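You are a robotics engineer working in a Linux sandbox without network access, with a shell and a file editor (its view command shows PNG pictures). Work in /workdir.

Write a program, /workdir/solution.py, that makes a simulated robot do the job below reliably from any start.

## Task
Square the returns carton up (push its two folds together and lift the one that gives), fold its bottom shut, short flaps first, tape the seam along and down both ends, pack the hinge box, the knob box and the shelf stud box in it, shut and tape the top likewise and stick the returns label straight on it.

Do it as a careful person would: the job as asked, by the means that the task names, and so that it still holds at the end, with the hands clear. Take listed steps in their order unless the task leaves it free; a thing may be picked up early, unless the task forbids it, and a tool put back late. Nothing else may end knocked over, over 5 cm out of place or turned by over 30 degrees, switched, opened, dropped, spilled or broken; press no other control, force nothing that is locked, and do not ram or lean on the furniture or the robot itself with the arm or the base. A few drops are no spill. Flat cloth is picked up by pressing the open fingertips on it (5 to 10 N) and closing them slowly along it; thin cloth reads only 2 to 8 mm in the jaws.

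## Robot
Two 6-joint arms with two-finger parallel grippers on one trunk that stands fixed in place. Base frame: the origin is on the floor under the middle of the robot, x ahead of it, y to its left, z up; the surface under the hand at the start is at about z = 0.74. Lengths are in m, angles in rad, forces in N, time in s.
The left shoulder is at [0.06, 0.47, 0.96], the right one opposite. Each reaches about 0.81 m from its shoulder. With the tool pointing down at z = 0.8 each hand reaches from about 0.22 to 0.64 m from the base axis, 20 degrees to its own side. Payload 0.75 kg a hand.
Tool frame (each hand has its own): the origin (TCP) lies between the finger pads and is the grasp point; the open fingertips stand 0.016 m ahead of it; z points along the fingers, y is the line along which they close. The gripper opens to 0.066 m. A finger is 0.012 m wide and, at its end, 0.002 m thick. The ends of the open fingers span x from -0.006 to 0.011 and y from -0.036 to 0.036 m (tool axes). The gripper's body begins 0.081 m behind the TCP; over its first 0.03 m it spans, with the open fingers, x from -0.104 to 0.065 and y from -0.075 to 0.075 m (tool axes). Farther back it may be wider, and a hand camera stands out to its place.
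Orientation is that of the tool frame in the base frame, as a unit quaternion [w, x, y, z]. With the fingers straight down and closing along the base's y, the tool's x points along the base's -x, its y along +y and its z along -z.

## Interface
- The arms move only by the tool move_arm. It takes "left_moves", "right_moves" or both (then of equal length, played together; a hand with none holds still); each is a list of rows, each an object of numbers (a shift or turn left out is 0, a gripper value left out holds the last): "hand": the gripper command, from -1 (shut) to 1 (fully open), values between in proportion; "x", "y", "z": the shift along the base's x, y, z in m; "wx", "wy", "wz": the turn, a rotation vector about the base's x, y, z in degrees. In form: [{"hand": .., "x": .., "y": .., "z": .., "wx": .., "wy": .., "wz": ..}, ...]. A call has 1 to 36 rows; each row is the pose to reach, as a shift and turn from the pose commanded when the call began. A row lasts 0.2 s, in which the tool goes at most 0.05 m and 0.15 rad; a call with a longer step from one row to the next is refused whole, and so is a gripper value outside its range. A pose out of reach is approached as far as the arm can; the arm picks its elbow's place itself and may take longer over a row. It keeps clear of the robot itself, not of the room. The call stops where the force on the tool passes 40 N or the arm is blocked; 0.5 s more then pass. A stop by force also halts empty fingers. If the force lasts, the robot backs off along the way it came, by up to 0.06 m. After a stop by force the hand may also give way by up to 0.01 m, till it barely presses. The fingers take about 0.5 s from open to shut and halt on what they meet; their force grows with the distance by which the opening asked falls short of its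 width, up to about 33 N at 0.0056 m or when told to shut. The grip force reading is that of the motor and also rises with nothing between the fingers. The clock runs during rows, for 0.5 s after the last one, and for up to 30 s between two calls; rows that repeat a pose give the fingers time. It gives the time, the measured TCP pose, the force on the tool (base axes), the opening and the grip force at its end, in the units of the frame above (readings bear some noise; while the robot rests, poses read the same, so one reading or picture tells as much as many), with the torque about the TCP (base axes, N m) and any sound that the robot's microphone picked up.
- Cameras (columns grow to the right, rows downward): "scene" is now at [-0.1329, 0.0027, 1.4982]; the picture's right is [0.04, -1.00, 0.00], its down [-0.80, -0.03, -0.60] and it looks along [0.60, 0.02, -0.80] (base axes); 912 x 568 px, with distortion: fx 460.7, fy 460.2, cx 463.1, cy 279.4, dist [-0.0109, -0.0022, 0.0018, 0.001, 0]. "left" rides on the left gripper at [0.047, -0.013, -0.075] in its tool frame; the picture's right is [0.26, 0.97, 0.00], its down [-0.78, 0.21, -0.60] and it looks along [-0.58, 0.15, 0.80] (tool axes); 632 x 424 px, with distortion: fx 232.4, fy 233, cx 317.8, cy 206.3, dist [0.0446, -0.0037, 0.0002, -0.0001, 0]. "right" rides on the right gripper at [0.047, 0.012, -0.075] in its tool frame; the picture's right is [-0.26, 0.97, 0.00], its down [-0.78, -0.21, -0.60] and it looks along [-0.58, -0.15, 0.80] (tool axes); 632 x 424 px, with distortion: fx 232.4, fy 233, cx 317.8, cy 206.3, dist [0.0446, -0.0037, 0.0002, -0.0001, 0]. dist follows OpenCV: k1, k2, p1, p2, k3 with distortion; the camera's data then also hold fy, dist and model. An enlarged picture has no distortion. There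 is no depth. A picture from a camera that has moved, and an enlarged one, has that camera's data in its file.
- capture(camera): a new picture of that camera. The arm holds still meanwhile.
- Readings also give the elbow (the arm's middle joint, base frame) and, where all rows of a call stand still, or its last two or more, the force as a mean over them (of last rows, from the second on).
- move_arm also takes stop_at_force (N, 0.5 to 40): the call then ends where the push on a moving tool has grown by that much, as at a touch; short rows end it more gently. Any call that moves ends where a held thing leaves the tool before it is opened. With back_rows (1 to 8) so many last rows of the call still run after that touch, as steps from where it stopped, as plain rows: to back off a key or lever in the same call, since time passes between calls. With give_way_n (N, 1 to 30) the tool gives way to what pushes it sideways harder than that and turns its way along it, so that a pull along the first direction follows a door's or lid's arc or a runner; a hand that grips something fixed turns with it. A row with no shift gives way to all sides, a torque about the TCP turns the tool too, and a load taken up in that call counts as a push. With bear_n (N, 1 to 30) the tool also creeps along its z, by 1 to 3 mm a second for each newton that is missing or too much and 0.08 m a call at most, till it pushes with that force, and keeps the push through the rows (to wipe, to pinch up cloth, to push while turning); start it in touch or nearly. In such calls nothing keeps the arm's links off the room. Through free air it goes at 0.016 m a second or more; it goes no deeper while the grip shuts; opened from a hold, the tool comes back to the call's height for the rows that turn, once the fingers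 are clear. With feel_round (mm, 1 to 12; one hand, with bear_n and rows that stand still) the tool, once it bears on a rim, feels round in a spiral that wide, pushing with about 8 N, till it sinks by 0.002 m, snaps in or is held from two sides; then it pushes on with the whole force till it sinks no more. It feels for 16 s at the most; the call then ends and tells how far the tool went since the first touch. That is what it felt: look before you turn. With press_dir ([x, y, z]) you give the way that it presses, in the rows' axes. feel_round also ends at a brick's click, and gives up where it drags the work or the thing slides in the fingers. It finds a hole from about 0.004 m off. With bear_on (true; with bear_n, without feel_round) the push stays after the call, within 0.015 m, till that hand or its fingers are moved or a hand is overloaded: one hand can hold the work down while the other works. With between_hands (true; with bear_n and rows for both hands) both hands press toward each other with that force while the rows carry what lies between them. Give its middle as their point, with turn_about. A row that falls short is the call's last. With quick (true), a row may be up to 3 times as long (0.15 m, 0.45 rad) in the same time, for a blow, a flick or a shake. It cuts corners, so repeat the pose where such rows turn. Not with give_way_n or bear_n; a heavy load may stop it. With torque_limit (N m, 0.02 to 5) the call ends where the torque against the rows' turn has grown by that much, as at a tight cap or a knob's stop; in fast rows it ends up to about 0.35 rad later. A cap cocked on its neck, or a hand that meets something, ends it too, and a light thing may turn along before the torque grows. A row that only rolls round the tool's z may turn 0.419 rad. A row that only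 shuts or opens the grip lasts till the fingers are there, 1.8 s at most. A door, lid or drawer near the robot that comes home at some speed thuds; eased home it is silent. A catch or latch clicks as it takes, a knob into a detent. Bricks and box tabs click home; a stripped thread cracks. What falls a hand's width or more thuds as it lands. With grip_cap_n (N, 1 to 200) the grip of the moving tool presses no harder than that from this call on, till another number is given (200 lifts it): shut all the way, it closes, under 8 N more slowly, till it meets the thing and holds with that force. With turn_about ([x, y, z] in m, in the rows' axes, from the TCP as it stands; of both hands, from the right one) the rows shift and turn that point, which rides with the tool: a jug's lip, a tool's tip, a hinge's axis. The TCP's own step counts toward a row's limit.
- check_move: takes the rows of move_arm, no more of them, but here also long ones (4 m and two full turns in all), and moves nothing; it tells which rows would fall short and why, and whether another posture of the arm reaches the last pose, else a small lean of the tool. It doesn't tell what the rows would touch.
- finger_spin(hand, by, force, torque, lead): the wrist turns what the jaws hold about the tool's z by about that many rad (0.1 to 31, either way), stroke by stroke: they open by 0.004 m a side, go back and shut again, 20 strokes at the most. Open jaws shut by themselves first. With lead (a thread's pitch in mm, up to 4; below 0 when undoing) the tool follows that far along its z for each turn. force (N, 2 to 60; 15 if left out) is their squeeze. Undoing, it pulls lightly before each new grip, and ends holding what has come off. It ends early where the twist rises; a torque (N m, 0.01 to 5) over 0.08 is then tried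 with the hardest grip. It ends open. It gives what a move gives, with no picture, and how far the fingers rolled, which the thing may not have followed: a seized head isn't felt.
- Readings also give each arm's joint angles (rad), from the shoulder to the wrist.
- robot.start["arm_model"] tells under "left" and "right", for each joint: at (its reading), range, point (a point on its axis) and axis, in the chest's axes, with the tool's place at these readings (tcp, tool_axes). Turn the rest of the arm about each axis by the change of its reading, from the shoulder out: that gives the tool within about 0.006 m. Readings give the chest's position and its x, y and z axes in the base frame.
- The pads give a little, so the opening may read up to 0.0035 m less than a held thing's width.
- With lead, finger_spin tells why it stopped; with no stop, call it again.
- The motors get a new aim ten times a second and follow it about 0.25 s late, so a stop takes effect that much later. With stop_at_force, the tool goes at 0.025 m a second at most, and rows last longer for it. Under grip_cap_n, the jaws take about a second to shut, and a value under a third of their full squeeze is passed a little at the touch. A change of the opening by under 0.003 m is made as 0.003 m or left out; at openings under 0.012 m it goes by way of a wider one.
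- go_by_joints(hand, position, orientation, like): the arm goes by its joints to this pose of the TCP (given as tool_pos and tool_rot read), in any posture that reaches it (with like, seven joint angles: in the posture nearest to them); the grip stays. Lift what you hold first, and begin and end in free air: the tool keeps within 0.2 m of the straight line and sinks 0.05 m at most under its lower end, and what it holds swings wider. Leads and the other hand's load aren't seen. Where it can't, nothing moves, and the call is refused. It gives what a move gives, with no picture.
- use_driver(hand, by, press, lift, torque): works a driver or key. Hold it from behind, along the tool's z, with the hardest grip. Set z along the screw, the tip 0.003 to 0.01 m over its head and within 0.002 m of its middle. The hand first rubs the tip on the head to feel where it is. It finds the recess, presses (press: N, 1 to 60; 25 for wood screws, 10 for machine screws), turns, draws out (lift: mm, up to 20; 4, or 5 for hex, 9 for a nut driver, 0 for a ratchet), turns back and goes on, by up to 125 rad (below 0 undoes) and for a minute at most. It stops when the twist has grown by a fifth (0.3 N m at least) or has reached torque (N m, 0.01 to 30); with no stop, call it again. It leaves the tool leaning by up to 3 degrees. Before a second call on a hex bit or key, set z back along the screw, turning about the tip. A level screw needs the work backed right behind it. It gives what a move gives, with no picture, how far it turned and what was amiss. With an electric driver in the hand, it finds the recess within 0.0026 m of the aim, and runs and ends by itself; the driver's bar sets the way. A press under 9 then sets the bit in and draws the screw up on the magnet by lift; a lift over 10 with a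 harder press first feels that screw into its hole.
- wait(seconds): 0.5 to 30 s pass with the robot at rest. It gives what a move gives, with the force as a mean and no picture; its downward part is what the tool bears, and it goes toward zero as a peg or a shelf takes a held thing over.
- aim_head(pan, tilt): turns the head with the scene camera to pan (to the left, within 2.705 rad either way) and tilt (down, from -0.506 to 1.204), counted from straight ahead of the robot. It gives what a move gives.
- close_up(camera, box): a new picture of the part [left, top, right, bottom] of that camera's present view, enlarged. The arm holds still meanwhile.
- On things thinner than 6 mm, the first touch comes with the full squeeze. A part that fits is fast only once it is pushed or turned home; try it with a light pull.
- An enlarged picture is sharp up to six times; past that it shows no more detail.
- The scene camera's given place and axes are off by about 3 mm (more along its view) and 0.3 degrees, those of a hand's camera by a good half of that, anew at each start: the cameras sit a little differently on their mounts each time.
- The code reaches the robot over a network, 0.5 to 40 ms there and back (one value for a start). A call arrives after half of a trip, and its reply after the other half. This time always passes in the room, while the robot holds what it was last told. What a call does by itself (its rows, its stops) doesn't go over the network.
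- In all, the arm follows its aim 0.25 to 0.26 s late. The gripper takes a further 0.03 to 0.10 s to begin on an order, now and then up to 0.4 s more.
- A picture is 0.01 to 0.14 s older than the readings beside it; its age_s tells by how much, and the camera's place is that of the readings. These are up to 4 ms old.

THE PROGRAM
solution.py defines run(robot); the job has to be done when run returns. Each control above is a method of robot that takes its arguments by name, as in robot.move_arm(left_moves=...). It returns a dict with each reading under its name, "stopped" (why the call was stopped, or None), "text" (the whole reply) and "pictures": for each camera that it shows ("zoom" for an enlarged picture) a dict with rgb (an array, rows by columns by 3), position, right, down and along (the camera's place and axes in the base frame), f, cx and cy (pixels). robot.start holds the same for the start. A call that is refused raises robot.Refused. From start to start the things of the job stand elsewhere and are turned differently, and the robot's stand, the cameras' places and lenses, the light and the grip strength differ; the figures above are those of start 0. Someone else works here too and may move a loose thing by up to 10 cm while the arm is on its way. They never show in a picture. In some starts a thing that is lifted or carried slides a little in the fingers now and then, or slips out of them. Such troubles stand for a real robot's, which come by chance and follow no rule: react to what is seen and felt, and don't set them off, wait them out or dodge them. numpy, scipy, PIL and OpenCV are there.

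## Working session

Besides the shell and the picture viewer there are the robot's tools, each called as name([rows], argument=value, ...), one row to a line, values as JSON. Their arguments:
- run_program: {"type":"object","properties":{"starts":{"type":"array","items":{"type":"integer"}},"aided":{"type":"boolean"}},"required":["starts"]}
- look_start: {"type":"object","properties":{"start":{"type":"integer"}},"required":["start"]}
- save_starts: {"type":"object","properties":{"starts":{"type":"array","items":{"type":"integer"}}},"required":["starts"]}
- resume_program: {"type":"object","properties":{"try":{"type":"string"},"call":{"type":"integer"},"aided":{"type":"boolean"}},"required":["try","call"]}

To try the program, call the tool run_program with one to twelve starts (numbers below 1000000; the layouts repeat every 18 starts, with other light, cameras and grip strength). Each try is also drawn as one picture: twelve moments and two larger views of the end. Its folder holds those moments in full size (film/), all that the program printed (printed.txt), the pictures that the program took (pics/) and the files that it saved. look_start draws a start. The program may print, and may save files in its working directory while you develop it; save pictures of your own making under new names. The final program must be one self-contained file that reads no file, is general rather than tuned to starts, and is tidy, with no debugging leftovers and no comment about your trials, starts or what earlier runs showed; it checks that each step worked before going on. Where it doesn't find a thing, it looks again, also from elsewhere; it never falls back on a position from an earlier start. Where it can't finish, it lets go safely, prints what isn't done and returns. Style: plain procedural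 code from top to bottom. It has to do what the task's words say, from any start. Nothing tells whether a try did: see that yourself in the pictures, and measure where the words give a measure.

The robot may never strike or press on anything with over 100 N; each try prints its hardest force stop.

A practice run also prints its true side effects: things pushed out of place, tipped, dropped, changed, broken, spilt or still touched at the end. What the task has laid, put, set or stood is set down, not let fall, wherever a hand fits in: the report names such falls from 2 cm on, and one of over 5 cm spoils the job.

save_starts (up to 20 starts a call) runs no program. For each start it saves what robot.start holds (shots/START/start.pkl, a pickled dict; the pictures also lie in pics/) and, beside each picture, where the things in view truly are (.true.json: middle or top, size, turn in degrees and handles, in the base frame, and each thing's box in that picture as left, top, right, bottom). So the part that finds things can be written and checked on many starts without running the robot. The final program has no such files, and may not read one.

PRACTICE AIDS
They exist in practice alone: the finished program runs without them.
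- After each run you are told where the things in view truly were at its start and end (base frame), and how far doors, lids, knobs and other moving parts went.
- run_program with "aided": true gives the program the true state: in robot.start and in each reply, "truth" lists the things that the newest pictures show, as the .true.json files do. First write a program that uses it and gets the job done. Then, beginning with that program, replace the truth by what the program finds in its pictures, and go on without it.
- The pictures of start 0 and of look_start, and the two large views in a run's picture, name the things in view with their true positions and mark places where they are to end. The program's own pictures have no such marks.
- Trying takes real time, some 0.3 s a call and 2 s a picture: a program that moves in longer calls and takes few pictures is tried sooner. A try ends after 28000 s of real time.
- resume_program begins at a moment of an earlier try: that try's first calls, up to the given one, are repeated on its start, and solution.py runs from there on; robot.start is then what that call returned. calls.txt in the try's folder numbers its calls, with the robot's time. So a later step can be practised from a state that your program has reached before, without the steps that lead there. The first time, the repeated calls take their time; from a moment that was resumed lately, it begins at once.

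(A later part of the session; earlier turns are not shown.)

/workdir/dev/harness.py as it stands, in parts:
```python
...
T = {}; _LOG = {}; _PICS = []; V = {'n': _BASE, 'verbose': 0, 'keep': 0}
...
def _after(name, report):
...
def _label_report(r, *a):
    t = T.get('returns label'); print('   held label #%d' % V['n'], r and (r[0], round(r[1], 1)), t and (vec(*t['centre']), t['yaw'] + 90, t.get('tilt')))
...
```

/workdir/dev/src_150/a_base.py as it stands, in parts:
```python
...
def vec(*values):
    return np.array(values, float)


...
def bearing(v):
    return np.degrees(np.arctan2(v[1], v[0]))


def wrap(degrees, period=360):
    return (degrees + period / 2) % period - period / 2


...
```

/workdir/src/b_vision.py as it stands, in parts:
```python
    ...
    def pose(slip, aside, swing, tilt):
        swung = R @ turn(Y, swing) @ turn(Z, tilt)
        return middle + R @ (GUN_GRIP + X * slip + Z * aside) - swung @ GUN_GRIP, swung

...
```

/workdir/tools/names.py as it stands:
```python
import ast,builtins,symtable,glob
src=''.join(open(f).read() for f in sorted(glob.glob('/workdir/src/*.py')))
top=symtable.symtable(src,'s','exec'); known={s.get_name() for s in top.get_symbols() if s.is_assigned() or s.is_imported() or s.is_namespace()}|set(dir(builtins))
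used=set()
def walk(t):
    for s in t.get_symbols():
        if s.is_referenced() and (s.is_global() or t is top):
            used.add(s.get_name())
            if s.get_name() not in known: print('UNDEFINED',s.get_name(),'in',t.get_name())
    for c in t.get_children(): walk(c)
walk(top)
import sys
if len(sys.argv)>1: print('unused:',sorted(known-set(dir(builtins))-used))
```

```bash
cd /workdir && cat src/k_label.py src/z_run.py; cat dev/harness.py
```

```text
# --------------------------------------------------------------- the label

def label_ways():
    """The ways of pinching the label and peeling it off that suit the left arm; askew only if none is straight."""
    for swerves in ([0], [0, -8, 8, -15, 15]):
        ways = [[at_feeder(S['label'], along + 0.005 * S['misses']['label'], above, pitch, swerve) for along, above in (
            (-0.025, 0.008), (0.015, -0.001), (0.009, 0.004), (-0.004, 0.028), (-0.034, 0.12))]
            for swerve in swerves for pitch in (25, 35, 45, 52, 17)]
        margins = [ease('left', way, obstacles('feeder', 'carton'))[0] for way in ways]
        if max(margins) > 0.012:
            break
    return [way for way, room in zip(ways, margins) if room > min(0.018, max(margins) - 0.004)]


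def take_label():
    """Pinches the label's free end, peels it off its feeder and sees how it sits in the fingers."""
    stand_clear()
    see_label()
    O, yaw = arrange(to_label, SEAM_YAWS)
    stand_clear(['right'])
    ways = label_ways()
    way = ways[easiest('left', ways, obstacles('feeder'), 0.015)[1]]
    travel(left=way[0])
    move(left=way[1], speed=0.05)
    settle(['left'])
    grip(['left'], -1)
    S['busy']['left'], S['load']['left'] = 'label', [vec(x, y * z, z) for x in (-0.04, 0.04) for y in (-0.2, 0.2) for z in (0.02, 0.11)]
    S['misses']['label'] += 1
    move(left=[gripping(pose, -1) for pose in way[2:]], speed=0.04)
    travel(left=showing_label(O, yaw))
    follow_carton()
    pose = measured('left')
    picture = look_close(pose[0] + pose[1][:, 2] * 0.05, 0.24)
    held = find_held_label(picture, pose, lid_in_view(picture, 0.21, 0.14))
    require(held, 'the fingers have missed the label')
    return held


def stick_label(held):
    """Lets the label down straight, as its glue takes at the first touch; sticks its far end, lets go and presses it on all along."""
    O, yaw = S['carton']
    u, n, spot = heading(yaw), heading(yaw + 90), label_spot(O, yaw)
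    move(left=over_lid(O, yaw, 0.085, held), speed=0.08)
    settle(['left'])
    move(left=over_lid(O, yaw, 0.034, held), speed=0.05)
    lower('left', over_lid(O, yaw, 0.012, held))
    travel(right=dabbing(spot + u * 0.04 + Z * 0.025, yaw))
    require(press(['right'], 0.012), 'the fingertip has missed the label')
    grip(['left'], -0.6)
    p, R, _ = aim('left')
    move(left=[(p + (Z * 0.003 - u * 0.014) * k, turn(n, 5 * k) @ R, None) for k in (1, 2, 3)], speed=0.04)
    S['busy']['left'], S['load']['left'] = None, ()
    nudge(['left'], Z * 0.06, speed=0.06)
    stand_clear(['left'])
    for along in (0.02, 0, -0.02, -0.04, 0.05):
        move(right=[aim('right', Z * 0.05), dabbing(spot + u * along + Z * 0.012, yaw)], speed=0.1)
        press(['right'], 0.012)
    nudge(['right'], Z * 0.07)
    stand_clear(['right'])
    O, yaw = see_standing()
    found = find_laid_label(look_close(lid(O), 0.26), label_spot(O, yaw))
    require(found, 'the label is not on the carton')
    require(abs(wrap(found[1] - yaw, 180)) < 10, 'the label has gone on crooked')


# ------------------------------------------------------------------ the job

def back_out(hand):
    """Lifts the hand a little; near the carton, so far that it and its load are clear of any flap."""
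    points = hand_points([aim(hand)], S['load'][hand])[0]
    near = points[distance(points * FLAT, S['blocks'].get('carton', [])) < 0.03, 2]
    rise = max(S['carton'][0][2] + 0.135 - near.min(), 0.05) if len(near) else 0.05
    move(**{hand: raised(hand, aim(hand), rise)}, speed=0.12)


def let_go(hands=HANDS):
    """Lays down what the hands still hold, opens them and brings them to rest."""
    call('wait', seconds=1.5)
    for hand in hands:
        held = S['busy'][hand]
        if held == 'tape gun' and opening(hand) > 0.01 or held in BOXES and opening(hand) > 0.022:
            back_out(hand)
            try:
                put_gun_back() if held == 'tape gun' else put_box_back(hand)
                continue
            except RuntimeError:
                if S['busy'][hand] and opening(hand) > 0.01:
                    take_stock([hand], True)
                    press([hand], 0.006, 0.3)
        S['busy'][hand], S['load'][hand] = None, ()
        if held != 'seam':
            grip([hand], max(jaws(opening(hand) + 0.02), 0))
    for hand in hands:
        back_out(hand)
    stand_clear(hands)


def persist(action, *arguments, hands=HANDS):
    """Runs an action that starts from what it sees; after trouble, lets go and runs it anew, three times in all."""
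    for _ in range(2):
        try:
            return action(*arguments)
        except RuntimeError as trouble:
            print('Trying again, because', trouble)
            let_go(hands)
    return action(*arguments)


def square_up():
    persist(push_folds)
    persist(stand_up)
    follow_label()
    persist(make_square)


def shut_bottom():
    if S['flaps'][1] < 70:
        lay_short_flaps()
    if S['flaps'][1] < 90:
        arrange(to_fold_short, [-90])
        sink_short_flaps()
    arrange(to_shut(BOTTOM_UP), SEAM_YAWS)
    fold_long()


def pack():
    follow_label()
    clear_boxes(-0.01)
    persist(turn_over)
    persist(spread_flaps)
    for name, along, above in PACKING:
        persist(pack_box, name, along, above)


def shut_top():
    if S['flaps'][1] < 90:
        if S['flaps'][0] > -30:
            spread_flaps()
        fold_short()
    fold_long()


def run(robot):
    start_up(robot)
    steps = [('finding the things', get_bearings), ('clearing the table', clear_boxes),
             ('squaring the carton up', square_up), ('folding its bottom shut', lambda: persist(shut_bottom)),
             ('taping its bottom', tape_seam), ('packing the boxes', pack),
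             ('folding its top shut', lambda: persist(shut_top)), ('taping its top', tape_seam),
             ('labelling it', lambda: stick_label(persist(take_label)))]
    try:
        while steps:
            steps[0][1]()
            del steps[0]
        print('The carton is packed, taped and labelled.')
    except RuntimeError as trouble:
        print('Stopped, because %s. Not done: %s.' % (trouble, ', '.join(what for what, _ in steps)))
        try:
            let_go()
        except RuntimeError as trouble:
            print('The hands are not at rest, because', trouble)


# ---- development harness ----
import pickle as _pk, base64 as _b64, zlib as _zl, time as _tm, traceback as _tb
np.set_printoptions(precision=3, suppress=True, linewidth=200)
T = {}; _LOG = {}; _PICS = []; V = {'n': _BASE, 'verbose': 0, 'keep': 0}
class _Spy:
    def __init__(s, robot): s._r = robot; s.start = robot.start; s.Refused = robot.Refused
    def __getattr__(s, name):
        f = getattr(s._r, name)
        def g(**kw):
            r = f(**kw); V['n'] += 1; V['last'] = r
            if 'truth' in r:
                T.clear(); T.update({t['name']: t for t in r['truth']}); old = V.setdefault('all', {})
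                for k, t in T.items():
                    if k in old and 'centre' in t and ('box' in k or 'gun' in k or 'feeder' in k or k == 'returns carton') and 'left_tool_pos' in r:
                        d = vec(*t['centre']) - old[k]['centre']; near = min(np.linalg.norm(vec(*r[h + '_tool_pos']) - old[k]['centre']) for h in HANDS)
                        if np.linalg.norm(d) > 0.012 and abs(d[2]) < 0.004 and not any(S.get('busy', {}).values()) and (k != 'returns carton' or near > 0.2) and V.get('seen', {}).get(k, 0) > V['n'] - 8 and not ('box' in k and V.get('packed')):
                            print('   MOVED #%d' % V['n'], k, np.round(d * 1000), '%.0f' % wrap(t['yaw'] - old[k]['yaw']), 'hand %.2f' % near)
                    V.setdefault('seen', {})[k] = V['n']
                old.update(T)
            if name in ('capture', 'close_up') and V['keep']:
                _PICS.append((V['n'], {k: (cv2.imencode('.jpg', v, [1, 97])[1] if k == 'rgb' else v) for k, v in list(r['pictures'].values())[0].items()}, dict(T), {k: v for k, v in S.items() if k in ('carton', 'flaps', 'scene wood', 'left wood', 'right wood', 'gun in hand', 'eye offsets', 'joint offsets', 'command', 'trim', 'near edge', 'left edge')}, {k: v for k, v in S['reading'].items() if k not in ('pictures', 'truth')}))
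            if r.get('sound') and 'none' not in str(r['sound']).lower(): print('   SOUND #%d' % V['n'], r['sound'])
            if name == 'move_arm':
                if r['stopped']: print('   STOP #%d' % V['n'], r['stopped'])
                for line in r['text'].split('\n'):
                    if 'short by' in line: print('   SHORT #%d' % V['n'], line[:260])
                if V['verbose']: S['reading'] = r; V['show'] = 1
            return r
        return g
def hands(tag=''):
    r = S['reading']; s = '   %s #%d' % (tag, V['n'])
    for h in HANDS: s += ' %s%s lag%s F%s o%.0f' % (h[0], measured(h)[0], np.round(lag(h) * 1000).astype(int), np.round(r[h + '_contact_force']).astype(int), opening(h) * 1000)
    print(s)
def true_carton():
    c = T.get('returns carton'); w = [(k, T['returns carton %s wall' % k]) for k in ('left', 'right', 'back') if 'returns carton %s wall' % k in T]
    if not c or not w: return None
    th = 180 - w[0][1]['now'] if w[0][0] == 'back' else w[0][1]['now']
    u = heading(c['yaw']); t = unit(-vec(*w[0][1]['axis'])); u = unit(u - t * (u @ t)); n = np.cross(u, t)
    return vec(*c['centre']) + 0.00175 * n + 0.075 * (cos(th) * u + sin(th) * n), bearing(u), t, th
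def cs():
    c = true_carton()
    s = 'O%s y%.1f t%s th%.1f ' % (c[0], c[1], np.round(c[2], 1), c[3]) if c else ' '.join('w%.1f' % f['now'] for k, f in T.items() if 'left wall' in k) + ' '
    for k, f in sorted(T.items()):
        if 'flap' in k and abs(f['now']) > 3: s += '%s=%.0f ' % (''.join(w[0] for w in k.split()[2:4]), f['now'])
    return s
def brief():
    c = true_carton(); O, yaw = S['carton']
    return ('C%s %.0f' % (np.round((c[0] - O) @ turn(Z, yaw) * 1000).astype(int), wrap(c[1] - yaw, 180)) if c else '') + cs().split(']')[-1]
def mark(tag=''):
    d = {k: v for k, v in S.items() if k != 'robot' and not k.endswith(' view')}
    d['reading'] = {k: v for k, v in S['reading'].items() if k not in ('pictures', 'truth')}
    if 'scene view' in S: d['scene view'] = {k: (v.shape if k == 'rgb' else v) for k, v in S['scene view'].items() if k == 'rgb' or np.size(v) < 10}
    _LOG[V['n']] = _pk.dumps(d); print('MARK %d %s t=%.0f real=%.0f %s' % (V['n'], tag, S['reading']['t'], _tm.time() - V['t0'], cs()))
def _after(name, report):
    if name not in globals(): return
    f = globals()[name]
    def g(*a, **k):
        r = f(*a, **k)
        try: report(r, *a, **k)
        except Exception as e: print('   (monitor %s: %r)' % (name, e))
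        return r
    g.__name__ = name; globals()[name] = g
def _err(name, c, yaw, off=0):
    t = T.get(name)
    return '%s %.0f' % (c[:2], yaw) + (' err %s %.1f' % (np.round((c[:2] - t['centre'][:2]) * 1000), wrap(yaw - t['yaw'] - off, 180)) if t else ' no truth')
def _carton_report(r, *a, **k):
    c = true_carton(); O, yaw = S['carton']
    print('   carton #%d %s %.1f %s m%.2f' % (V['n'], O[:2], yaw, np.round(r), V.get('match', 0)), 'err %s %.1f' % (np.round((O - c[0])[:2] * 1000), wrap(yaw - c[1], 180)) if c else '', cs().split(']')[-1])
def _move_report(r, *a, **k):
    if V.pop('show', 0): hands(brief() if V['verbose'] > 1 else '')
    for h in HANDS:
        q = S['reading'][h + '_joint angles']
        if (q[5] < -0.05) != V.get('back' + h, False): V['back' + h] = q[5] < -0.05; print('   wrist', h, 'bent back' if q[5] < -0.05 else 'usual', '#%d' % V['n'])
_after('move', _move_report)
_after('find_carton', lambda r, *a, **k: V.update(match=r[1]))
_after('see_carton', _carton_report)
_after('see_box', lambda r, name: print('   %s #%d' % (name, V['n']), _err(name, *r)))
_after('see_label', lambda r: print('   label', _err('returns label', *r, 90)))
_after('see_gun', lambda r: print('   gun', _err('blue tape gun', vec(*r[:2]), r[2]), r[3]))
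_after('choose', lambda r, needs, *a: V.get('quiet') or print('   choose', needs.__qualname__.split('.')[0], r[0][:2], r[1], '%.0f' % (r[2] * 1000)))
_after('take_box', lambda r, hand, name, grasp: (hands('took %s %s' % (name, np.round(grasp, 2))), name in T and print('      box-tip', np.round(measured(hand)[1].T @ (T[name]['centre'] - measured(hand)[0] - measured(hand)[1] @ TIP) * 1000), T[name]['tilt'])))
_after('find_tape', lambda r, *a: print('   tape #%d' % V['n'], ''.join('.' if any(abs(g - a) < 0.001 for g in r[0]) else '#' for a in np.linspace(-0.099, 0.099, 10)), 'near wall', r[1]))
def _gun_report(r, *a, **k):
    o, ih = gun_in_hand(); d = np.degrees(turn_between(np.diag([-1.0, 1, -1]), ih)); print('   sight #%d roller' % V['n'], np.round((roller_in_hand() - vec(-0.1955, -0.033, -0.013)) * 1000), 'turn', np.round(d))
_after('sight_gun', _gun_report)
def roller(tag=''):
    O, yaw = S['carton']; B = turn(Z, yaw); print('   %s #%d roller %s lag %s F%s o%.0f' % (tag, V['n'], np.round((roller_point() - lid(O)) @ B * 1000), np.round(lag('right') @ B * 1000), np.round(S['reading']['right_contact_force'] @ B), opening('right') * 1000))
def true_gun():
    from scipy.optimize import least_squares
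    g = T['blue tape gun']; c = vec(*g['centre']); d = c - g['handles'][0]; R0 = measured('right')[1] @ gun_in_hand()[1]
    def f(v):
        R = Rotation.from_rotvec(v).as_matrix() @ R0
        return np.r_[(R @ vec(0.093, 0.0175, 0) - d) / 0.0007, (np.degrees(np.arccos(R[2, 2])) - g['tilt']) / 0.4, wrap(bearing(R[:, 0]) - g['yaw']) / 0.4 * np.hypot(R[0, 0], R[1, 0]), v * 8]
    R = Rotation.from_rotvec(least_squares(f, vec(.01, .01, .01)).x).as_matrix() @ R0
    return c + R @ ROLLER, R
def truly(tag=''):
    c = true_carton(); s = ''
    if c and 'blue tape gun' in T:
        B = turn(Z, wrap(c[1], 180)); P, R = true_gun(); s = 'TRUE %s t%.0f sw%.0f' % (np.round((P - lid(c[0])) @ B * 1000), np.degrees(np.arctan2(-R[2, 0], (R[:, 0] @ B)[0])), np.degrees(np.arcsin((R[:, 0] @ B)[1]))) + ' C%s %.0f' % (np.round((c[0] - S['carton'][0]) @ B * 1000)[:2], wrap(c[1] - S['carton'][1], 180))
    O, yaw = S['carton']; B = turn(Z, yaw)
    print('   %s #%d %s lag%s F%s M%.2f o%.1f %s' % (tag, V['n'], np.round((roller_point() - lid(O)) @ B * 1000).astype(int), np.round(lag('right') @ B * 1000).astype(int), np.round(S['reading']['right_contact_force'] @ B).astype(int), S['reading']['right_ft_torque'] @ B[:, 1], opening('right') * 1000, s))
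_after('carry_gun', lambda r, *a, **k: V.get('roll') and truly())

_after('tape_wall', lambda r: print('   wall done'))
_after('fold_short', lambda r: V.update(packed=1))
def _label_report(r, *a):
    t = T.get('returns label'); print('   held label #%d' % V['n'], r and (r[0], round(r[1], 1)), t and (vec(*t['centre']), t['yaw'] + 90, t.get('tilt')))
_after('find_held_label', _label_report)
_after('calibrate', lambda r: print('   calibration eye', np.round(S['eye offsets'][:3] * 1000), np.round(np.degrees(S['eye offsets'][3:]), 1), *[np.round(np.degrees(S['joint offsets'][h]), 1) for h in HANDS]))
def _gunfind_report(r, pic):
    if pic['f'] < 300 and pic['rgb'].shape[0] == 424: print('   gun by hand', r and _err('blue tape gun', vec(*r[:2]), r[2]))
_after('find_gun', _gunfind_report)
_after('flap_raised', lambda r, *a: print('   raised flap', r, cs().split(']')[-1]))
_plan = plan_work
def plan_work(): V['quiet'] = 1; _plan(); V['quiet'] = 0
for _n in _TRACE.split(): _after(_n, lambda r, *a, _n=_n, **k: mark(_n))
def blank(): call('close_up', camera='scene', box=[0, 0, 64, 40])
def peek(size=0.4, point=None): look_close(S['carton'][0] + Z * 0.03 if point is None else point, size)
_run = run
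def run(robot):
    import sys
    spy = _Spy(robot); V['t0'] = _tm.time(); out = sys.stdout; sys.stdout = open('log.txt', 'w', buffering=1)
    try:
        if not _STATE and not _PLAN: V['keep'] = V['roll'] = 1; return _run(spy)
        if _STATE:
            r = robot.start; key = np.r_[r['left_tool_pos'], r['right_tool_pos'], r['t'] / 1000]
            V['n'], key0, state = min(_STATE, key=lambda s: np.linalg.norm(key - s[1])); V['base'] = V['n']
            if np.linalg.norm(key - key0) > 0.006: print('   REPLAY DIFFERS', np.round(key - key0, 3))
            S.update(_pk.loads(_zl.decompress(_b64.b64decode(state)))); S['robot'] = spy
            T.update({t['name']: t for t in r.get('truth', [])})
            S['scene view']['rgb'] = np.zeros(S['scene view']['rgb'], np.uint8)
        else: start_up(spy)
        exec(_PLAN, globals())
    except Exception: print(''.join(_tb.format_exc().splitlines(True)[-9:])); hands('at error'); mark('error')
    finally:
        _pk.dump(_LOG, open('states.pkl', 'wb'))
        if _PICS: _pk.dump(_PICS, open('pics.pkl', 'wb'))
        sys.stdout.close(); sys.stdout = out; lines = open('log.txt').read().split('\n')
        print('\n'.join(l[:150] for l in lines if l.startswith(('Try', 'Stop', 'The', '   STOP', '   MOVED', '   REPLAY')) or 'Error' in l)[-700:])
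        blank()
def gunpose(*a, **k):
    g = T.get('blue tape gun'); g and print('      gun', g['centre'], g['yaw'], g['tilt'])
_approach = approach
def approach(*a, **k):
    before = true_carton()
    try: return _approach(*a, **k)
    except RuntimeError:
        c = true_carton(); print('   approach #%d: truly' % V['n'], before and before[:2], '->', c and c[:2], 'seen', S['carton'], 'm%.2f' % V.get('match', 0)); raise
_after('stroke', lambda r, *a: print('   stroke ->', S['carton'][0][:2], round(S['carton'][1])))

def tips(tag=''):
    c = true_carton(); O, yaw = S['carton']; yt = yaw + wrap(c[1] - yaw, 180); B = turn(Z, yt); s = ''
    for h in HANDS:
        p, R, _ = measured(h); s += ' %s%s g%s F%s' % (h[0], np.round((p + R @ TIP - c[0]) @ B * 1000).astype(int), np.round(lag(h) @ B * 1000).astype(int), np.round(force(h) @ B).astype(int))
    s = '%s C%s %.0f %s%s' % (tag, np.round((c[0] - O) @ B * 1000).astype(int)[:2], yt - yaw, ' '.join('%s=%.0f' % (k.split()[2][0], f['now']) for k, f in sorted(T.items()) if ('top flap' if O[2] == UPRIGHT else 'bottom flap') in k), s)
    print(' '.join(s.split()).replace('[ ', '['))
def inside():
    c = true_carton(); O, yaw = S['carton']; yt = yaw + wrap(c[1] - yaw, 180); B = turn(Z, yt)
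    print('   inside', *['%s%s %.0f t%.0f' % (k[0], np.round((T[k]['centre'] - at_height(c[0], TABLE)) @ B * 1000).astype(int), wrap(T[k]['yaw'] - yt - 90, 180), T[k].get('tilt', 0)) for k in BOXES if k in T and np.linalg.norm(T[k]['centre'] - c[0]) < 0.13])
_after('pack_box', lambda r, *a: inside())
def lab(*a,**k):
    t=T.get("returns label"); c=true_carton(); O,yaw=(c[0],wrap(c[1],180)) if c else S["carton"]
    t and print("   label at", np.round((vec(*t["centre"])-lid(O))@turn(Z,yaw)*1000), round(t["yaw"]+90-yaw), t["tilt"], t["foot_top_z"])
_after('find_laid_label', lambda r, *a: (print('   stuck', r and (np.round((r[0] - lid(S['carton'][0])) @ turn(Z, S['carton'][1]) * 1000), round(r[1] - S['carton'][1], 1))), lab()))
_after('follow_carton', lambda r: _carton_report([]))
def ingun(tag=''):
    peek(0.3, measured('right')[0])
    if 'blue tape gun' not in T: return print('   ingun o%.1f' % (opening('right') * 1000))
    P, R = true_gun(); c = P - R @ ROLLER; p, H, _ = measured('right')
    print('   ingun o%.1f g%.0f' % (opening('right') * 1000, S['reading']['right_grip_force']), np.round((p - c) @ R * 1000), np.round(np.degrees(turn_between(GUN_AS_TAKEN[1], H.T @ R))))
_after('grip_gun', lambda r, gun, pose: print('   gripped o%.1f miss%s lag%.0f F%.0f' % (opening('right') * 1000, np.round((measured('right')[0] - pose[0]) @ pose[1] * 1000).astype(int), lag('right')[2] * 1000, force('right')[2])))
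_after('box_inside', lambda r, pic, name, *a: print('   box inside', name, '%.2f' % r))
```

```bash
cd /workdir && cat src/c_poses.py src/d_places.py
```

```text
# ------------------------------------------------------ poses for the steps
# Each function gives poses, or (left, right) pairs of them, for a carton whose middle is at O and whose seam
# has the heading yaw. The same poses serve to choose the places to work at and to do the work.

def dragging(hand, point, lean, swerve=0):
    """Shut fingertips on a point, leaning out from the shoulder."""
    return tip_at(point, leaning(heading(bearing(point - shoulder(hand)) + swerve), lean), -1, TIP_EDGE)


def showing(hand, x, y, way, lean, roll):
    """Open fingers over the table, side on to the head."""
    side = SIDE[hand]
    return tip_at(vec(x, y * side - 0.05, 0.875), leaning(heading(way * side), lean) @ turn(Z, roll * side), 1)


def on_box(centre, way, lean, above, grip):
    """Fingers astride a box whose length lies along way."""
    return tip_at(at_height(centre, TABLE + 0.015 + above) + way * 0.017, leaning(way, lean), grip)


def at_folds(F, yaw, gap, skew=0):
    """Open fingertips against the two folds of the lying carton, whose walls stand at skew."""
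    u, share = heading(yaw), max(skew - 25, 0) / 65
    return (tip_at(F - u * (0.185 + gap), leaning(u, 45 + 5 * share), 1),
            tip_at(F + u * (0.035 + gap + 0.15 * cos(skew)) + Z * 0.15 * sin(skew), leaning(-u, 30 + 25 * share), 1))


def on_flap(hinge, yaw, rise, grip):
    """Pinches a flap that points from its hinge toward the robot, risen by some degrees."""
    along = Z * sin(rise) - heading(yaw + 90) * cos(rise)
    return hinge + along * 0.055, axes(-along, heading(yaw)), grip


def upper_hinge(F, yaw, skew):
    """Where the upper bottom flap of the lying tube is hinged."""
    return F + heading(yaw) * (0.15 * cos(skew) - 0.075) - heading(yaw + 90) * 0.05 + Z * (0.004 + 0.15 * sin(skew))


def standing_up(O, skew):
    """Carries the upper bottom flap of the lying tube up and over, so that it comes to stand around O."""
    height = 0.15 * sin(skew)
    feet = at_height(O, TABLE) - X * height / 2 - Y * 0.04 * cos(skew)
    radius, last = np.hypot(0.175, height), np.degrees(np.arctan2(0.175, -height))
    return [on_flap(feet + (Z * sin(a) - X * cos(a)) * radius, -90, rise, -1)
            for a, rise in zip(np.linspace(75, last, 5), np.linspace(75, 88, 5))]


def short_flap_pinch(O, yaw, skew, lean, grip, bends=(0, 0)):
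    """Fingers astride both short flaps of the standing tube, which are bent inward by some degrees."""
    u, e = heading(yaw), heading(yaw + skew)
    pair = []
    for s, bend in zip((-1, 1), bends):
        out = np.cross(e, Z) * s
        along = Z * cos(lean) + out * sin(lean)
        pair.append((O + u * s * 0.1115 - e * 0.015 + Z * 0.048 + (Z * cos(bend) - out * sin(bend)) * 0.055,
                     turn(np.cross(e, along), 22) @ axes(-along, -e), grip))
    return pair


def folding(O, way, half, angle, radius, lean):
    """Open fingers on the backs of two facing flaps that stand at an angle; way runs from the left to the right one."""
    spot = vec(-0.006 + 0.017 * np.clip((angle - 30) / 50, 0, 1), 0, 0.016)
    return [tip_at(O + Z * 0.05 - inward * half + (inward * sin(angle) + Z * cos(angle)) * radius
                   + (Z * sin(angle) - inward * cos(angle)) * 0.0035, leaning(inward, lean), 1, spot)
            for inward in (way, -way)]


def first_folds(O, yaw):
    return [folding(O - Z * 0.002, heading(yaw), 0.11, *stage) for stage in (
        (-25, 0.062, 38), (15, 0.062, 38), (35, 0.06, 38), (55, 0.055, 38), (75, 0.05, 38), (110, 0.042, 38),
        (138, 0.04, 32))]


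def deep_folds(O, yaw):
    """Shut fingertips push the short flaps on, down between the standing long ones and out toward their walls."""
    u, n = heading(yaw), heading(yaw + 90)
    return [[tip_at(O + Z * 0.0475 + n * 0.03 - inward * 0.11 + (inward * sin(angle) + Z * cos(angle)) * radius
                    + (Z * sin(angle) - inward * cos(angle)) * 0.005, axes(n * 0.32 + inward * slant - Z, -n), -1)
             for inward in (u, -u)] for angle, radius, slant in (
        (40, 0.055, 0.35), (70, 0.05, 0.35), (95, 0.047, 0.32), (120, 0.043, 0.24), (145, 0.04, 0.12), (170, 0.04, 0.03))]


def closing(O, yaw, angle, backer=None):
    """Open fingers on the backs of both long flaps; a backer stays against its wall instead."""
    return [folding(O + Z * 0.001 + heading(yaw) * 0.01, heading(yaw - 90), 0.075,
                    *((0, -0.015, 45) if hand == backer else (angle, 0.064 - angle * 1e-4, 55)))[i]
            for i, hand in enumerate(HANDS)]


def turning(O, yaw, corner, gap, shut=True):
    """Open fingers astride two opposite corners; corner is the heading in which the left one of these points.

    The hands lie flatter and lower on a carton that is not shut, to keep off its standing flaps.
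    """
    u, n, out = heading(yaw), heading(yaw + 90), heading(corner)
    lean, height = (38, 0.025) if shut else (58, -0.005)
    swerve = np.clip(90 - corner, -28, 28)
    spot = u * HALF_LONG * np.sign(out @ u) + n * HALF_WIDE * np.sign(out @ n) + out * gap - heading(corner - swerve) * 0.033
    way, middle = heading(corner + swerve), O + Z * height
    return tip_at(middle + spot, leaning(-way, lean), 1), tip_at(middle - spot, leaning(way, lean), 1)


def turning_round(O, shut=True):
    """The ends of the strokes that turn the carton all the way round."""
    return [turning(O, corner - side, corner, 0.02, shut) for corner in (44, 136) for side in (45, 135)]


def lid(O):
    """The middle of the carton's shut upper face."""
    return O + Z * 0.055


def on_lid(O, yaw, along, across, above, hand, grip):
    """Fingertips on the shut long flaps, reaching in from the hand's side."""
    n = heading(yaw + 90)
    return tip_at(lid(O) + heading(yaw) * along + n * across + Z * above, leaning(-n * SIDE[hand], 58), grip, TIP_EDGE)


def holding_seam(O, yaw, above):
    """The left fingers come down along the swing of their flap, lie across the near half of the seam and keep both flaps down."""
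    return on_lid(O, yaw, -0.071, max(0.4 * above - 0.029, -0.021), above, 'left', 0)


def backing(O, yaw, gap):
    """The open left fingertips stand behind the near wall, opposite the tape gun's roller."""
    u = heading(yaw)
    return tip_at(lid(O) - u * (HALF_LONG + gap) - Z * 0.03, leaning(u, 28), 1, vec(-0.006, 0, 0.016))


def gun_axes(yaw, tilt):
    nose = heading(yaw) * cos(tilt) - Z * sin(tilt)
    top = heading(yaw) * sin(tilt) + Z * cos(tilt)
    return np.column_stack([nose, top, np.cross(nose, top)])


def gun_in_hand():
    """The gun's middle and axes in the right tool's frame."""
    return S['gun in hand']


def roller_in_hand():
    offset, in_hand = gun_in_hand()
    return offset + in_hand @ ROLLER


def gun_load():
    offset, in_hand = gun_in_hand()
    return offset + np.vstack([gun_parts()['roll'][::3], gun_parts()['roller'][::5]]) @ in_hand.T


def holding_gun(point, R, spot=ROLLER):
    """The right hand's pose that gives the gun the axes R and puts a spot of it on a point."""
    offset, in_hand = gun_in_hand()
    return tip_at(point, R @ in_hand.T, -1, offset + in_hand @ spot)


def rolling_up(gun, swerve):
    """From the gun on its side, the right hand rolls it upright on its nose, and lifts it."""
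    middle, R = lying_gun(*gun)
    nose, upright = middle + R @ NOSE, gun_axes(swerve, 40)
    return ([holding_gun(nose + Z * 0.005 * min(share * 10, 1), part_turn(R, upright, share), NOSE)
             for share in np.linspace(0, 0.7, 8)] + [holding_gun(nose + vec(-0.05, 0, 0.08), upright, NOSE)])


def hanging(gun, goal, side, lean):
    """The right hand lifts the gun by its handle's end, and lowers it at goal so that its nose trails and it lies down."""
    (middle, R), (there, Q) = lying_gun(*gun), lying_gun(*goal)
    down = leaning(Q[:, 0] * side * gun[3] * goal[3], 0)
    return ([(middle + R @ GUN_END + Z * up, leaning(R[:, 0] * side, lean), -1) for up in (-0.005, 0.15, 0.31)]
            + [(there + Q @ (GUN_END + X * on) + Z * up, turn(np.cross(Q[:, 0], Z), tilt) @ down, -1) for on, up, tilt in (
                (0.2, 0.3, 0), (0.2, 0.29, 40), (0.13, 0.262, 40), (0.06, 0.24, 40), (-0.02, 0.19, 35), (-0.02, 0.12, 20), (0, 0, 0))])


def taping(O, yaw, along, above, tilt=96):
    """The gun, nose down, with its roller's axle this far along the seam and over the lid.

    At the usual tilt the push on the lid shows as a torque on the grip, but not as one that pries it open.
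    """
    return holding_gun(lid(O) + heading(yaw) * along + Z * above, gun_axes(yaw, tilt))


def rolling_over(O, yaw, roll, gap, pitch, lean=62):
    """The left fingertips are the pivot; the open right hand rolls the carton by the other long wall.

    Only the very ends of the fingers grip on card, so the right hand has to stay nearly square to the wall.
    """
    n, up = heading(yaw + 90), Z * cos(roll) + heading(yaw) * sin(roll)
    R, middle = axes(n * cos(pitch) - up * sin(pitch), -up * cos(pitch) - n * sin(pitch)), O + up * 0.016
    return (tip_at(middle + n * (HALF_WIDE + gap) + Z * 0.004, leaning(heading(yaw * 0.5 - 80), lean), -1),
            tip_at(middle - n * (HALF_WIDE + gap), R, 1, vec(0.002, 0, 0.016)))


def flipping(start, yaw, end, end_yaw, gap=0):
    high = at_height(start, 0.945), at_height(end, 0.935)
    return ([rolling_over(start, yaw, 180, gap, -10)]
            + [rolling_over(high[0] + (high[1] - high[0]) * k, yaw + (end_yaw - yaw) * k, 180 - 180 * k, gap, 6 * k - 3)
               for k in np.linspace(0, 1, 13)]
            + [rolling_over(end + Z * 0.02, end_yaw, 0, gap, 5, 48), rolling_over(end, end_yaw, 0, gap, 7, 46)])


def releasing(O, yaw):
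    return [rolling_over(O + Z * up, yaw, 0, gap, pitch, 46) for up, gap, pitch in ((0.003, 0.014, 8), (0.03, 0.032, 14), (0.14, 0.05, 40))]


def beside(O, yaw, across, above, lean):
    """Open fingertips at both sides of the seam."""
    n = heading(yaw + 90)
    return [tip_at(O + Z * above + n * s * across, leaning(-n * s, lean), 1) for s in (1, -1)]


def spreading(O, yaw):
    return [beside(O, yaw, *stage) for stage in (
        (0.04, 0.15, 45), (0.04, 0.103, 42), (0.09, 0.098, 40), (0.115, 0.078, 35), (0.12, 0.053, 32), (0.117, 0.03, 30))]


def in_carton(O, yaw, along, above, across=0):
    """The left hand with a box across the open carton, this far above its floor; near an end it leans off the flap."""
    n = heading(yaw + 90)
    middle = O + heading(yaw) * along + n * (across - 0.003)
    p, R, _ = on_box(middle, -n, 16, 0.007 + above, None)
    lean = turn(n, 600 * (np.clip(along, -0.027, 0.027) - along))
    return at_height(middle, p[2]) + lean @ ((p - middle) * FLAT), lean @ R, None


def entering(O, yaw):
    """The left hand brings a box in over the spread long flap, between the standing short ones."""
    return [in_carton(O, yaw, 0, above, across) for above, across in ((0.175, 0.2), (0.17, 0.07), (0.125, 0))]


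def short_folds(O, yaw):
    """Shut fingertips reach in from the sides: the left behind the near flap, the right behind the far one."""
    u = heading(yaw)
    stages = [(angle, np.interp(angle, (50, 130), (0.058, 0.046)), np.interp(angle, (0, 140), (45, 20)))
              for angle in (-30, *range(0, 161, 10))]
    return [[tip_at(O + Z * 0.0475 - inward * 0.11 + (inward * sin(angle) + Z * cos(angle)) * radius
                    + (Z * sin(angle) - inward * cos(angle)) * 0.006, leaning(heading(yaw + way), lean), -1)
             for inward, way in ((u, -65), (-u, 82))] for angle, radius, lean in stages]


def long_folds(O, yaw):
    """The long flaps are started from outside, those of the top from below, as they have been spread."""
    start = ([closing(O, yaw, -45)] if O[2] == BOTTOM_UP else
             [beside(O, yaw, *stage) for stage in ((0.175, 0.06, 55), (0.135, 0.068, 55), (0.11, 0.098, 55))])
    return start + [closing(O, yaw, angle) for angle in range(0, 33, 4)]


def holding_label(point, yaw, pitch, grip):
    """The left hand, closing up and down, with its fingers pitched down along the heading yaw."""
    z = heading(yaw) * cos(pitch) - Z * sin(pitch)
    return point, axes(z, heading(yaw + 90)), grip


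def at_feeder(label, along, above, pitch, swerve):
    """Half open fingertips, one over the other, this far in from the label's free end."""
    centre, yaw = label
    R = holding_label(centre, yaw + swerve, pitch, None)[1]
    return tip_at(centre + heading(yaw) * (along - LABEL_LONG / 2) + Z * above, R, 0.4)


def label_spot(O, yaw):
    return lid(O) + heading(yaw + 90) * 0.025


def over_lid(O, yaw, above, held=(0 * Z, np.eye(3))):
    """The left hand holds the label's near end over its place; held is that end and its axes in the tool's frame."""
    end, R, _ = holding_label(label_spot(O, yaw) - heading(yaw) * 0.056 + Z * above, yaw, 20, -1)
    return tip_at(end, R @ held[1].T, -1, held[0])


def showing_label(O, yaw):
    """The left hand holds the label where the head sees it, past the fingers, in front of the lid."""
    return holding_label(lid(O) + vec(-0.095, 0.03, 0.09), yaw - 15, 20, -1)


def dabbing(point, yaw):
    return tip_at(point, leaning(heading(yaw + 90), 30), -1, TIP_EDGE)


# ---------------------------------------------------------- places to work
# For a carton over the origin with its seam at some heading, each to_... function gives what a step needs:
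# the poses of the left hand, those of the right hand, points that the carton and the tape gun take up,
# and how far behind the table's near edge the carton's middle has to lie. Any further items are ways of a hand
# to something else, of which the carton has to leave one open.

PLACES = np.array([(x, y, 0) for x in np.arange(0.31, 0.52, 0.01) for y in np.arange(-0.3, 0.1, 0.01)])
SEAM_YAWS = (-20, -30, -10, 0, 10)
SETBACK = {BOTTOM_UP: 0.115, UPRIGHT: 0.085}
LYING, BOTTOM, TOP = Z * TABLE, Z * BOTTOM_UP, Z * UPRIGHT


def footprint(yaw, half_long=HALF_LONG, half_wide=HALF_WIDE):
    return [heading(yaw) * a * half_long + heading(yaw + 90) * b * half_wide + Z * 0.75
            for a in np.linspace(-1, 1, 7) for b in np.linspace(-1, 1, 5)]


def to_square(yaw):
    left, right = zip(at_folds(LYING - heading(yaw) * 0.006, yaw, 0.026), at_folds(LYING, yaw, 0, 40))
    pinch = on_flap(upper_hinge(LYING, yaw, 48), yaw, 45, 0.6)
    return (left, right + (at_folds(LYING, yaw, 0, 88)[1], pinch, shifted(pinch, -0.03 * pinch[1][:, 2])),
            footprint(yaw, 0.18, 0.117), 0.06)


def to_stand(yaw):
    left, right = short_flap_pinch(BOTTOM, yaw, 48, 15, 0.6)
    return [left], [right] + standing_up(BOTTOM, 48), footprint(yaw, 0.165, 0.07), 0.09


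def to_fold_short(yaw):
    pairs = [short_flap_pinch(BOTTOM, yaw, skew, 4, -1) for skew in (70, 90, 120, 150)]
    return (*zip(*pairs, *first_folds(BOTTOM, yaw), *deep_folds(BOTTOM, yaw)), footprint(yaw), 0.1)


def to_turn(z, shut):
    disc = [point for yaw in range(0, 180, 30) for point in footprint(yaw, HALF_LONG + 0.01, HALF_WIDE + 0.008)]
    return lambda yaw: (*zip(*turning_round(Z * z, shut)), disc, SETBACK[z])


def to_tape(z):
    def needs(yaw):
        poses = [taping(Z * z, yaw, *spot) for spot in ((-0.015, 0.012), (0.11, 0.06), (0.155, 0.05, WALL_TILT), (0.155, -0.045, WALL_TILT))]
        gun = hand_points(poses, gun_load())[:, len(GRIPPER) + len(FINGERS):].reshape(-1, 3)
        return [holding_seam(Z * z, yaw, 0), backing(Z * z, yaw, 0.015)], poses, footprint(yaw) + list(gun), SETBACK[z]
    return needs


def to_shut(z):
    def needs(yaw):
        left, right = zip(*long_folds(Z * z, yaw)[::2], *[closing(Z * z, yaw, angle, hand) for angle in (60, 90) for hand in HANDS])
        hold, tape, solid, setback = to_tape(z)(yaw)
        return [*left, *hold, holding_seam(Z * z, yaw, 0.075)], [*right, *tape], solid, setback
    return needs


def to_lift(yaw):
    return (*zip(*flipping(BOTTOM, yaw, TOP, yaw)[:2]), footprint(yaw), 0.11)


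def to_pack(yaw):
    left, right = zip(*flipping(BOTTOM, yaw, TOP, yaw)[1:], *releasing(TOP, yaw), *spreading(TOP, yaw), *short_folds(TOP, yaw)[::2])
    boxes = [in_carton(TOP, yaw, along, above) for _, along, above in PACKING] + entering(TOP, yaw)[1:]
    legs = [heading(yaw) * 0.17 * cos(a) + heading(yaw + 90) * side * HALF_WIDE + Z * (0.937 + 0.17 * sin(a))
            for a in (-40, -20, 0, 20) for side in (-1, 1)]
    shut_left, shut_right, solid, setback = to_shut(UPRIGHT)(yaw)
    return list(left) + boxes + shut_left, list(right) + shut_right, solid + legs, setback


def to_label(yaw):
    spot, u = label_spot(TOP, yaw), heading(yaw)
    return ([showing_label(TOP, yaw), over_lid(TOP - u * 0.028, yaw, 0.01)],
            [dabbing(spot + u * along, yaw) for along in (-0.04, 0.05)], footprint(yaw), 0.085, *label_ways())


def margin(needs, yaw, blocks, places):
    left, right, solid, setback, *passages = needs(yaw)
    margins = [clearance(np.array(solid), blocks, places), places[:, 0] - S['near edge'] - setback]
    if passages:
        carton = [block(TOP, yaw, 2 * HALF_LONG, 2 * HALF_WIDE, lid(TOP)[2])]
        margins.append(np.max([clearance(hand_points(way).reshape(-1, 3), carton, -places) for way in passages], axis=0))
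    return np.min(margins + [ease(hand, poses, blocks, places) for hand, poses in zip(HANDS, (left, right)) if poses], axis=0)


def choose(needs, yaws, here, blocks):
    """The place near here and the heading that suit a step best, and the margin that they leave."""
    best = None
    for rank, yaw in enumerate(yaws):
        margins = margin(needs, yaw, blocks, PLACES)
        scores = np.minimum(margins, 0.025) - 0.05 * np.linalg.norm(PLACES - here * FLAT, axis=1) - 0.001 * rank
        if best is None or scores.max() > best[0]:
            best = scores.max(), PLACES[scores.argmax()], yaw, margins[scores.argmax()]
    return best[1:]


def suits(needs, O, yaw, best):
    """Whether the step can as well be done where the carton is."""
    return margin(needs, yaw, obstacles('carton'), (O * FLAT)[None])[0] > min(0.012, best - 0.006)


def plan_work():
    """Notes the room that the work on the carton will take, so that the boxes can be kept out of it."""
    blocks = obstacles('carton', *BOXES)
    here, yaw = S['carton']
    cloud = []
    for needs, yaws in ((to_square, (-90, -80, -100)), (to_stand, [-90]), (to_fold_short, [-90]),
                        (to_turn(BOTTOM_UP, False), [0]), (to_shut(BOTTOM_UP), SEAM_YAWS),
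                        (to_turn(BOTTOM_UP, True), [0]), (to_pack, SEAM_YAWS)):
        here, yaw, _ = choose(needs, yaws, here, blocks)
        left, right, solid, _ = needs(yaw)
        cloud += [here + solid, here + hand_points(list(left) + list(right)).reshape(-1, 3)]
    S['work room'] = np.vstack(cloud)
    S['packing place'] = here, yaw
```

```bash
cd /workdir && cat src/e_find.py; python3 tools/ed.py find_held_label find_laid_label lid_in_view
```

```text
# ---------------------------------------------------------- keeping track

def face(pan, tilt=0.9):
    if S.get('gaze') != (pan, tilt):
        call('aim_head', pan=pan, tilt=tilt)
        S['gaze'] = pan, tilt
    return look()


def search(what, finder):
    """Looks for a thing from the head; if need be with the empty hands out of the way and from other angles."""
    found = finder(face(-0.1))
    if found:
        return found
    stand_clear([hand for hand in HANDS if not S['busy'][hand]])
    for gaze in ((-0.1, 0.95), (-0.5, 0.9), (0.3, 0.9), (-0.1, 0.7)):
        found = finder(face(*gaze))
        if found:
            face(-0.1)
            return found
    raise RuntimeError('I cannot find ' + what)


def see(what, finder, place):
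    """Finds a thing in an enlarged view of where it was, else by a search."""
    if what in S:
        found = finder(look_close(place(S[what]), 0.3))
        if found and np.linalg.norm(place(found) - place(S[what])) < 0.06:
            S[what] = found
            return found
    found = search('the ' + what, finder)
    S[what] = finder(look_close(place(found), 0.3)) or found
    return S[what]


def box_block(name, centre, yaw):
    return block(centre, yaw, *BOXES[name][1:3], TABLE + BOXES[name][3])


def see_box(name):
    """Finds a box from the head or, where something hides it, with the left hand's camera."""
    try:
        see(name, lambda picture: find_box(picture, name), lambda found: found[0])
    except RuntimeError:
        S[name] = peer_for_box(name)
    S['blocks'][name] = [box_block(name, *S[name])]
    return S[name]


def peer_for_box(name):
    last = [S[name][0]] if name in S else []
    for spot in last + [vec(x, y, 0) for y in (0.3, 0.1, -0.1) for x in (0.3, 0.5)]:
        way = unit((spot - shoulder('left')) * FLAT)
        pose = raised('left', tip_at(at_height(spot, 0.96) - way * 0.06, leaning(way, 10), 1), 0.01)
        if ease('left', [pose], obstacles())[0] > 0:
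            travel(left=pose, exact=False)
            found = find_box(look('left'), name)
            if found:
                return found
    raise RuntimeError('I cannot find the ' + name)


def note_label(centre, yaw):
    S['label'] = centre, yaw
    S['blocks']['feeder'] = [block(centre + heading(yaw) * 0.026, yaw, 0.12, 0.118, LABEL_HEIGHT),
                             block(centre, yaw, LABEL_LONG, LABEL_WIDE, LABEL_HEIGHT)]


def see_label():
    note_label(*see('label', find_label, lambda found: found[0]))


def follow_label():
    """Notes where the label and its feeder are now, if all of the label is in sight."""
    note_label(*find_label(look_close(S['label'][0], 0.3), 0.92) or S['label'])


def see_gun():
    found = see('tape gun', find_gun, lambda found: lying_gun(*found)[0])
    middle, R = lying_gun(*found)
    S['blocks']['gun'] = [block(middle + R @ spot, found[2], length, width, TABLE + 0.058) for spot, length, width in (
        (ROLL, 0.1, 0.1), (vec(-0.09, -0.0175, 0), 0.13, 0.024), (vec(0.11, -0.035, 0), 0.09, 0.06))]
    return found


def note_carton(O, yaw, shape):
    """Notes where the carton is; shape holds the corners of its panels for a carton over the origin along x."""
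    size = np.ptp(shape, axis=(0, 1))
    S['carton'], S['carton shape'] = (O, yaw), shape
    S['blocks']['carton'] = [block(O, yaw, size[0], size[1], shape[..., 2].max() + 0.004)]


def see_carton(parts, z, rest=(), steps=(), stiffness=0.0):
    """Finds the carton by a model of it; gives the model's values after x, y and yaw."""
    O, yaw = S['carton']

    def finder(picture):
        values, match = find_carton(picture, parts, (O[0], O[1], yaw, *rest), (0.01, 0.01, 4, *steps), stiffness)
        return match > 0.82 and list(values)

    x, y, yaw, *rest = finder(look_close(at_height(O, z + 0.03), 0.46)) or search('the carton', finder)
    note_carton(vec(x, y, z), yaw, parts(0, 0, 0, *rest))
    return rest


def follow_carton():
    """Notes where the carton is now, unless the hands hide it. Gives how far it has shifted and turned."""
    (O, yaw), shape = S['carton'], S['carton shape']
    (x, y, now), match = find_carton(look_close(O + Z * 0.03, 0.46), lambda x, y, yaw: shape @ turn(Z, yaw).T + (x, y, 0),
                                     (O[0], O[1], yaw), (0.01, 0.01, 4))
    if match > 0.82:
        note_carton(vec(x, y, O[2]), now, shape)
    return np.linalg.norm(S['carton'][0] - O), abs(S['carton'][1] - yaw)


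def lid_in_view(picture, length, width):
    O, yaw = S['carton']
    return draw(picture, [cuboid(lid(O), turn(Z, yaw), vec(length, width, 0))]) > 0


def approach(left=None, right=None):
    """Brings the hands up to the carton as it was last seen, and makes sure that it has not been moved meanwhile."""
    travel(left, right)
    shift, turned = follow_carton()
    require(shift < 0.016 and turned < 8, 'the carton has been moved')


def see_flat():
    see_carton(lambda x, y, yaw: lying_panels(x, y, yaw, 2), TABLE)
    return S['carton']


def see_tube(skew):
    """Finds the carton on its feet with all flaps open; gives the angle between its walls and its short flaps' bends."""
    skew, *flaps = see_carton(lambda *values: standing_panels(BOTTOM_UP, *values), BOTTOM_UP, (skew, 0, 0, 0, 0),
                              (8, 10, 10, 10, 10), vec(0, 0, 0, 0, 1, 1, 1, 1) * 0.001)
    return skew, flaps[2:]


def see_standing():
    """Finds the squared carton, whose upper flaps stand about as noted (long ones, short ones)."""
    z, (long, short) = S['carton'][0][2], S['flaps']
    if min(long, short) >= 90:
        see_carton(lambda x, y, yaw: standing_panels(z, x, y, yaw, 90, 90, 90, 90, 90), z)
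    else:
        see_carton(lambda x, y, yaw, *flaps: standing_panels(z, x, y, yaw, 90, *flaps), z, (long, long, short, short),
                   (10, 10, 10, 10), vec(0, 0, 0, 1, 1, 1, 1) * 0.001)
    return S['carton']


def survey():
    stand_clear()
    S['near edge'], S['left edge'], S['blocks']['leaflet'], S['drawings'] = search('the table', find_table)
    see_label()
    see_gun()
    for name in BOXES:
        see_box(name)
    card = search('the carton', lambda picture: patches(morph(picture['card'], cv2.MORPH_OPEN, 3), 1))[0]
    S['carton'] = on_level(S['scene view'], middle_of(card), TABLE), -90
    see_flat()
    see_flat()


def adopt(offsets):
    S['eye offsets'] = offsets[:6]
    for hand, (azimuth, upper, elbow, *wrist) in zip(HANDS, offsets[6:].reshape(2, 6)):
        S['joint offsets'][hand] = vec(azimuth, upper, upper + elbow, *wrist)


def calibrate():
    """Shows the fingertips to the head in many poses, and finds from that how its camera and the joints are off."""
    adopt(np.zeros(18))
    sightings = []
    for stance in ((0.38, 0.4, -70, 10, 0), (0.36, 0.34, 30, 10, 0), (0.36, 0.36, -120, 35, 0), (0.46, 0.3, -130, 20, -60),
                   (0.46, 0.16, -100, 35, 0), (0.42, 0.1, -120, 40, -45), (0.42, 0.1, -90, 60, 0), (0.36, 0.1, -90, 65, 80),
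                   (0.4, 0.1, -60, 45, 45), (0.36, 0.1, -90, 15, 0)):
        poses = {hand: showing(hand, *stance) for hand in HANDS if ease(hand, [showing(hand, *stance)], obstacles())[0] > 0.01}
        if poses:
            travel(**poses, exact=False)
        for hand in poses:
            picture = look_close(as_read(hand)[0], 0.2)
            for side in (1, -1):
                pixel = find_fingertip(picture, as_read(hand), side)
                if pixel is not None:
                    camera = {key: picture[key] for key in ('position', 'right', 'down', 'along', 'f', 'cx', 'cy')}
                    sightings.append((hand, as_read(hand), side, camera, pixel))
    require(min(sum(seen[0] == hand for seen in sightings) for hand in HANDS) > 4, 'I cannot see my fingertips')
    usual = np.r_[0.003, 0.003, 0.007, np.radians([0.3, 0.3, 0.3] + [0.4, 0.4, 0.4, 2, 2, 3] * 2)]

    def misfit(shares):
        adopt(shares * usual)
        misses = []
        for hand, pose, side, camera, pixel in sightings:
            p, R, _ = offset(hand, pose)
            miss = (project(true_view(camera, 'scene'), p + R @ (FINGERTIP * (1, side, 1))) - pixel) / camera['f'] / 0.002
            misses.append(miss / np.sqrt(1 + np.linalg.norm(miss) / 2))
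        return np.concatenate(misses + [shares])

    adopt(least_squares(misfit, np.zeros(18), max_nfev=15).x * usual)


def get_bearings():
    persist(survey)
    persist(calibrate)
    persist(survey)
    plan_work()
def find_held_label(picture, pose, top):
    """The near end and the axes, in the tool's frame, of the label that droops from the fingers in front of the carton's top."""
    p, R, _ = pose

    def strip(aside, out, askew, droop):
        A = R @ turn(Y, askew)
        steps = [turn(A[:, 0], droop * share) @ A[:, 2] * LABEL_LONG / 6 for share in (0, 0.45, 0.75, 0.92, 1, 1)]
        line = p + A @ (aside, 0, out) + np.cumsum([0 * Z] + steps, axis=0)
        return np.array([[point + A[:, 0] * side * LABEL_WIDE for point in line[i:i + 2] for side in (-0.5, 0.5)] for i in range(6)])

    hand = morph(morph(picture['dark'], cv2.MORPH_OPEN, 11), cv2.MORPH_DILATE, 3)
    paper, brown = morph(picture['white'] & top, cv2.MORPH_OPEN, 3), picture['card'] | picture['wood'] | picture['orange']
    if paper.sum() > 0.15 * draw(picture, strip(0, 0, 0, 16)).sum():
        (aside, out, askew, _), _ = fit(picture, [(hull(paper) & ~brown & ~hand, hand | ~top & ~brown, strip)],
                                        [(0, 0.003, askew, 16) for askew in (0, 12, -12)], (0.005, 0.005, 6, 5), vec(1, 1, 1, 10) * 0.001)
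        return turn(Y, askew) @ (aside, 0, out), turn(Y, askew)

def find_laid_label(picture, spot):
    """Middle and heading of the label that lies on the carton around a spot."""
    paper = paper_near(picture, spot, 0.16)
    return find_cuboid(picture, paper and [np.any(paper, axis=0)] + paper, picture['dark'], vec(LABEL_LONG, LABEL_WIDE, 0), spot[2])

def lid_in_view(picture, length, width):
    O, yaw = S['carton']
    return draw(picture, [cuboid(lid(O), turn(Z, yaw), vec(length, width, 0))]) > 0
```

```bash
cd /workdir && python3 - <<'P'
s=open('dev/harness.py').read()
a=s.index("def _label_report"); b=s.index("_after('find_held_label'")
s=s[:a]+'''def _label_report(r, pic, pose, top):
    t = T.get('returns label'); s = 'none'
    if r:
        A = pose[1] @ r[1]; s = 'end%s askew %.1f -> centre%s yaw %.1f' % (np.round(r[0] * 1000), np.degrees(np.arctan2(r[1][0, 2], r[1][2, 2])), pose[0] + pose[1] @ r[0] + A[:, 2] * 0.048, bearing(A[:, 2]))
    print('   held label #%d' % V['n'], s, t and ('true', vec(*t['centre']), round(wrap(t['yaw'] + 90, 180), 1), t.get('tilt')))
'''+s[b:]
open('dev/harness.py','w').write(s)
P
./b.sh -r 150_start58 1354 -r 150_start63 1597 -r 150_start43 1613 -r 150_start53 1385 -r 150_start42 1296 'V["keep"]=1; _after("lower", lab); _after("grip", lambda *a: hands("grip")); stick_label(persist(take_label)); print("The end")'; ls runs | grep ^150
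```

```text
built
150_start27
150_start39
150_start41
150_start42
150_start43
150_start45
150_start47
150_start48
150_start53
150_start58
150_start62
150_start63
```

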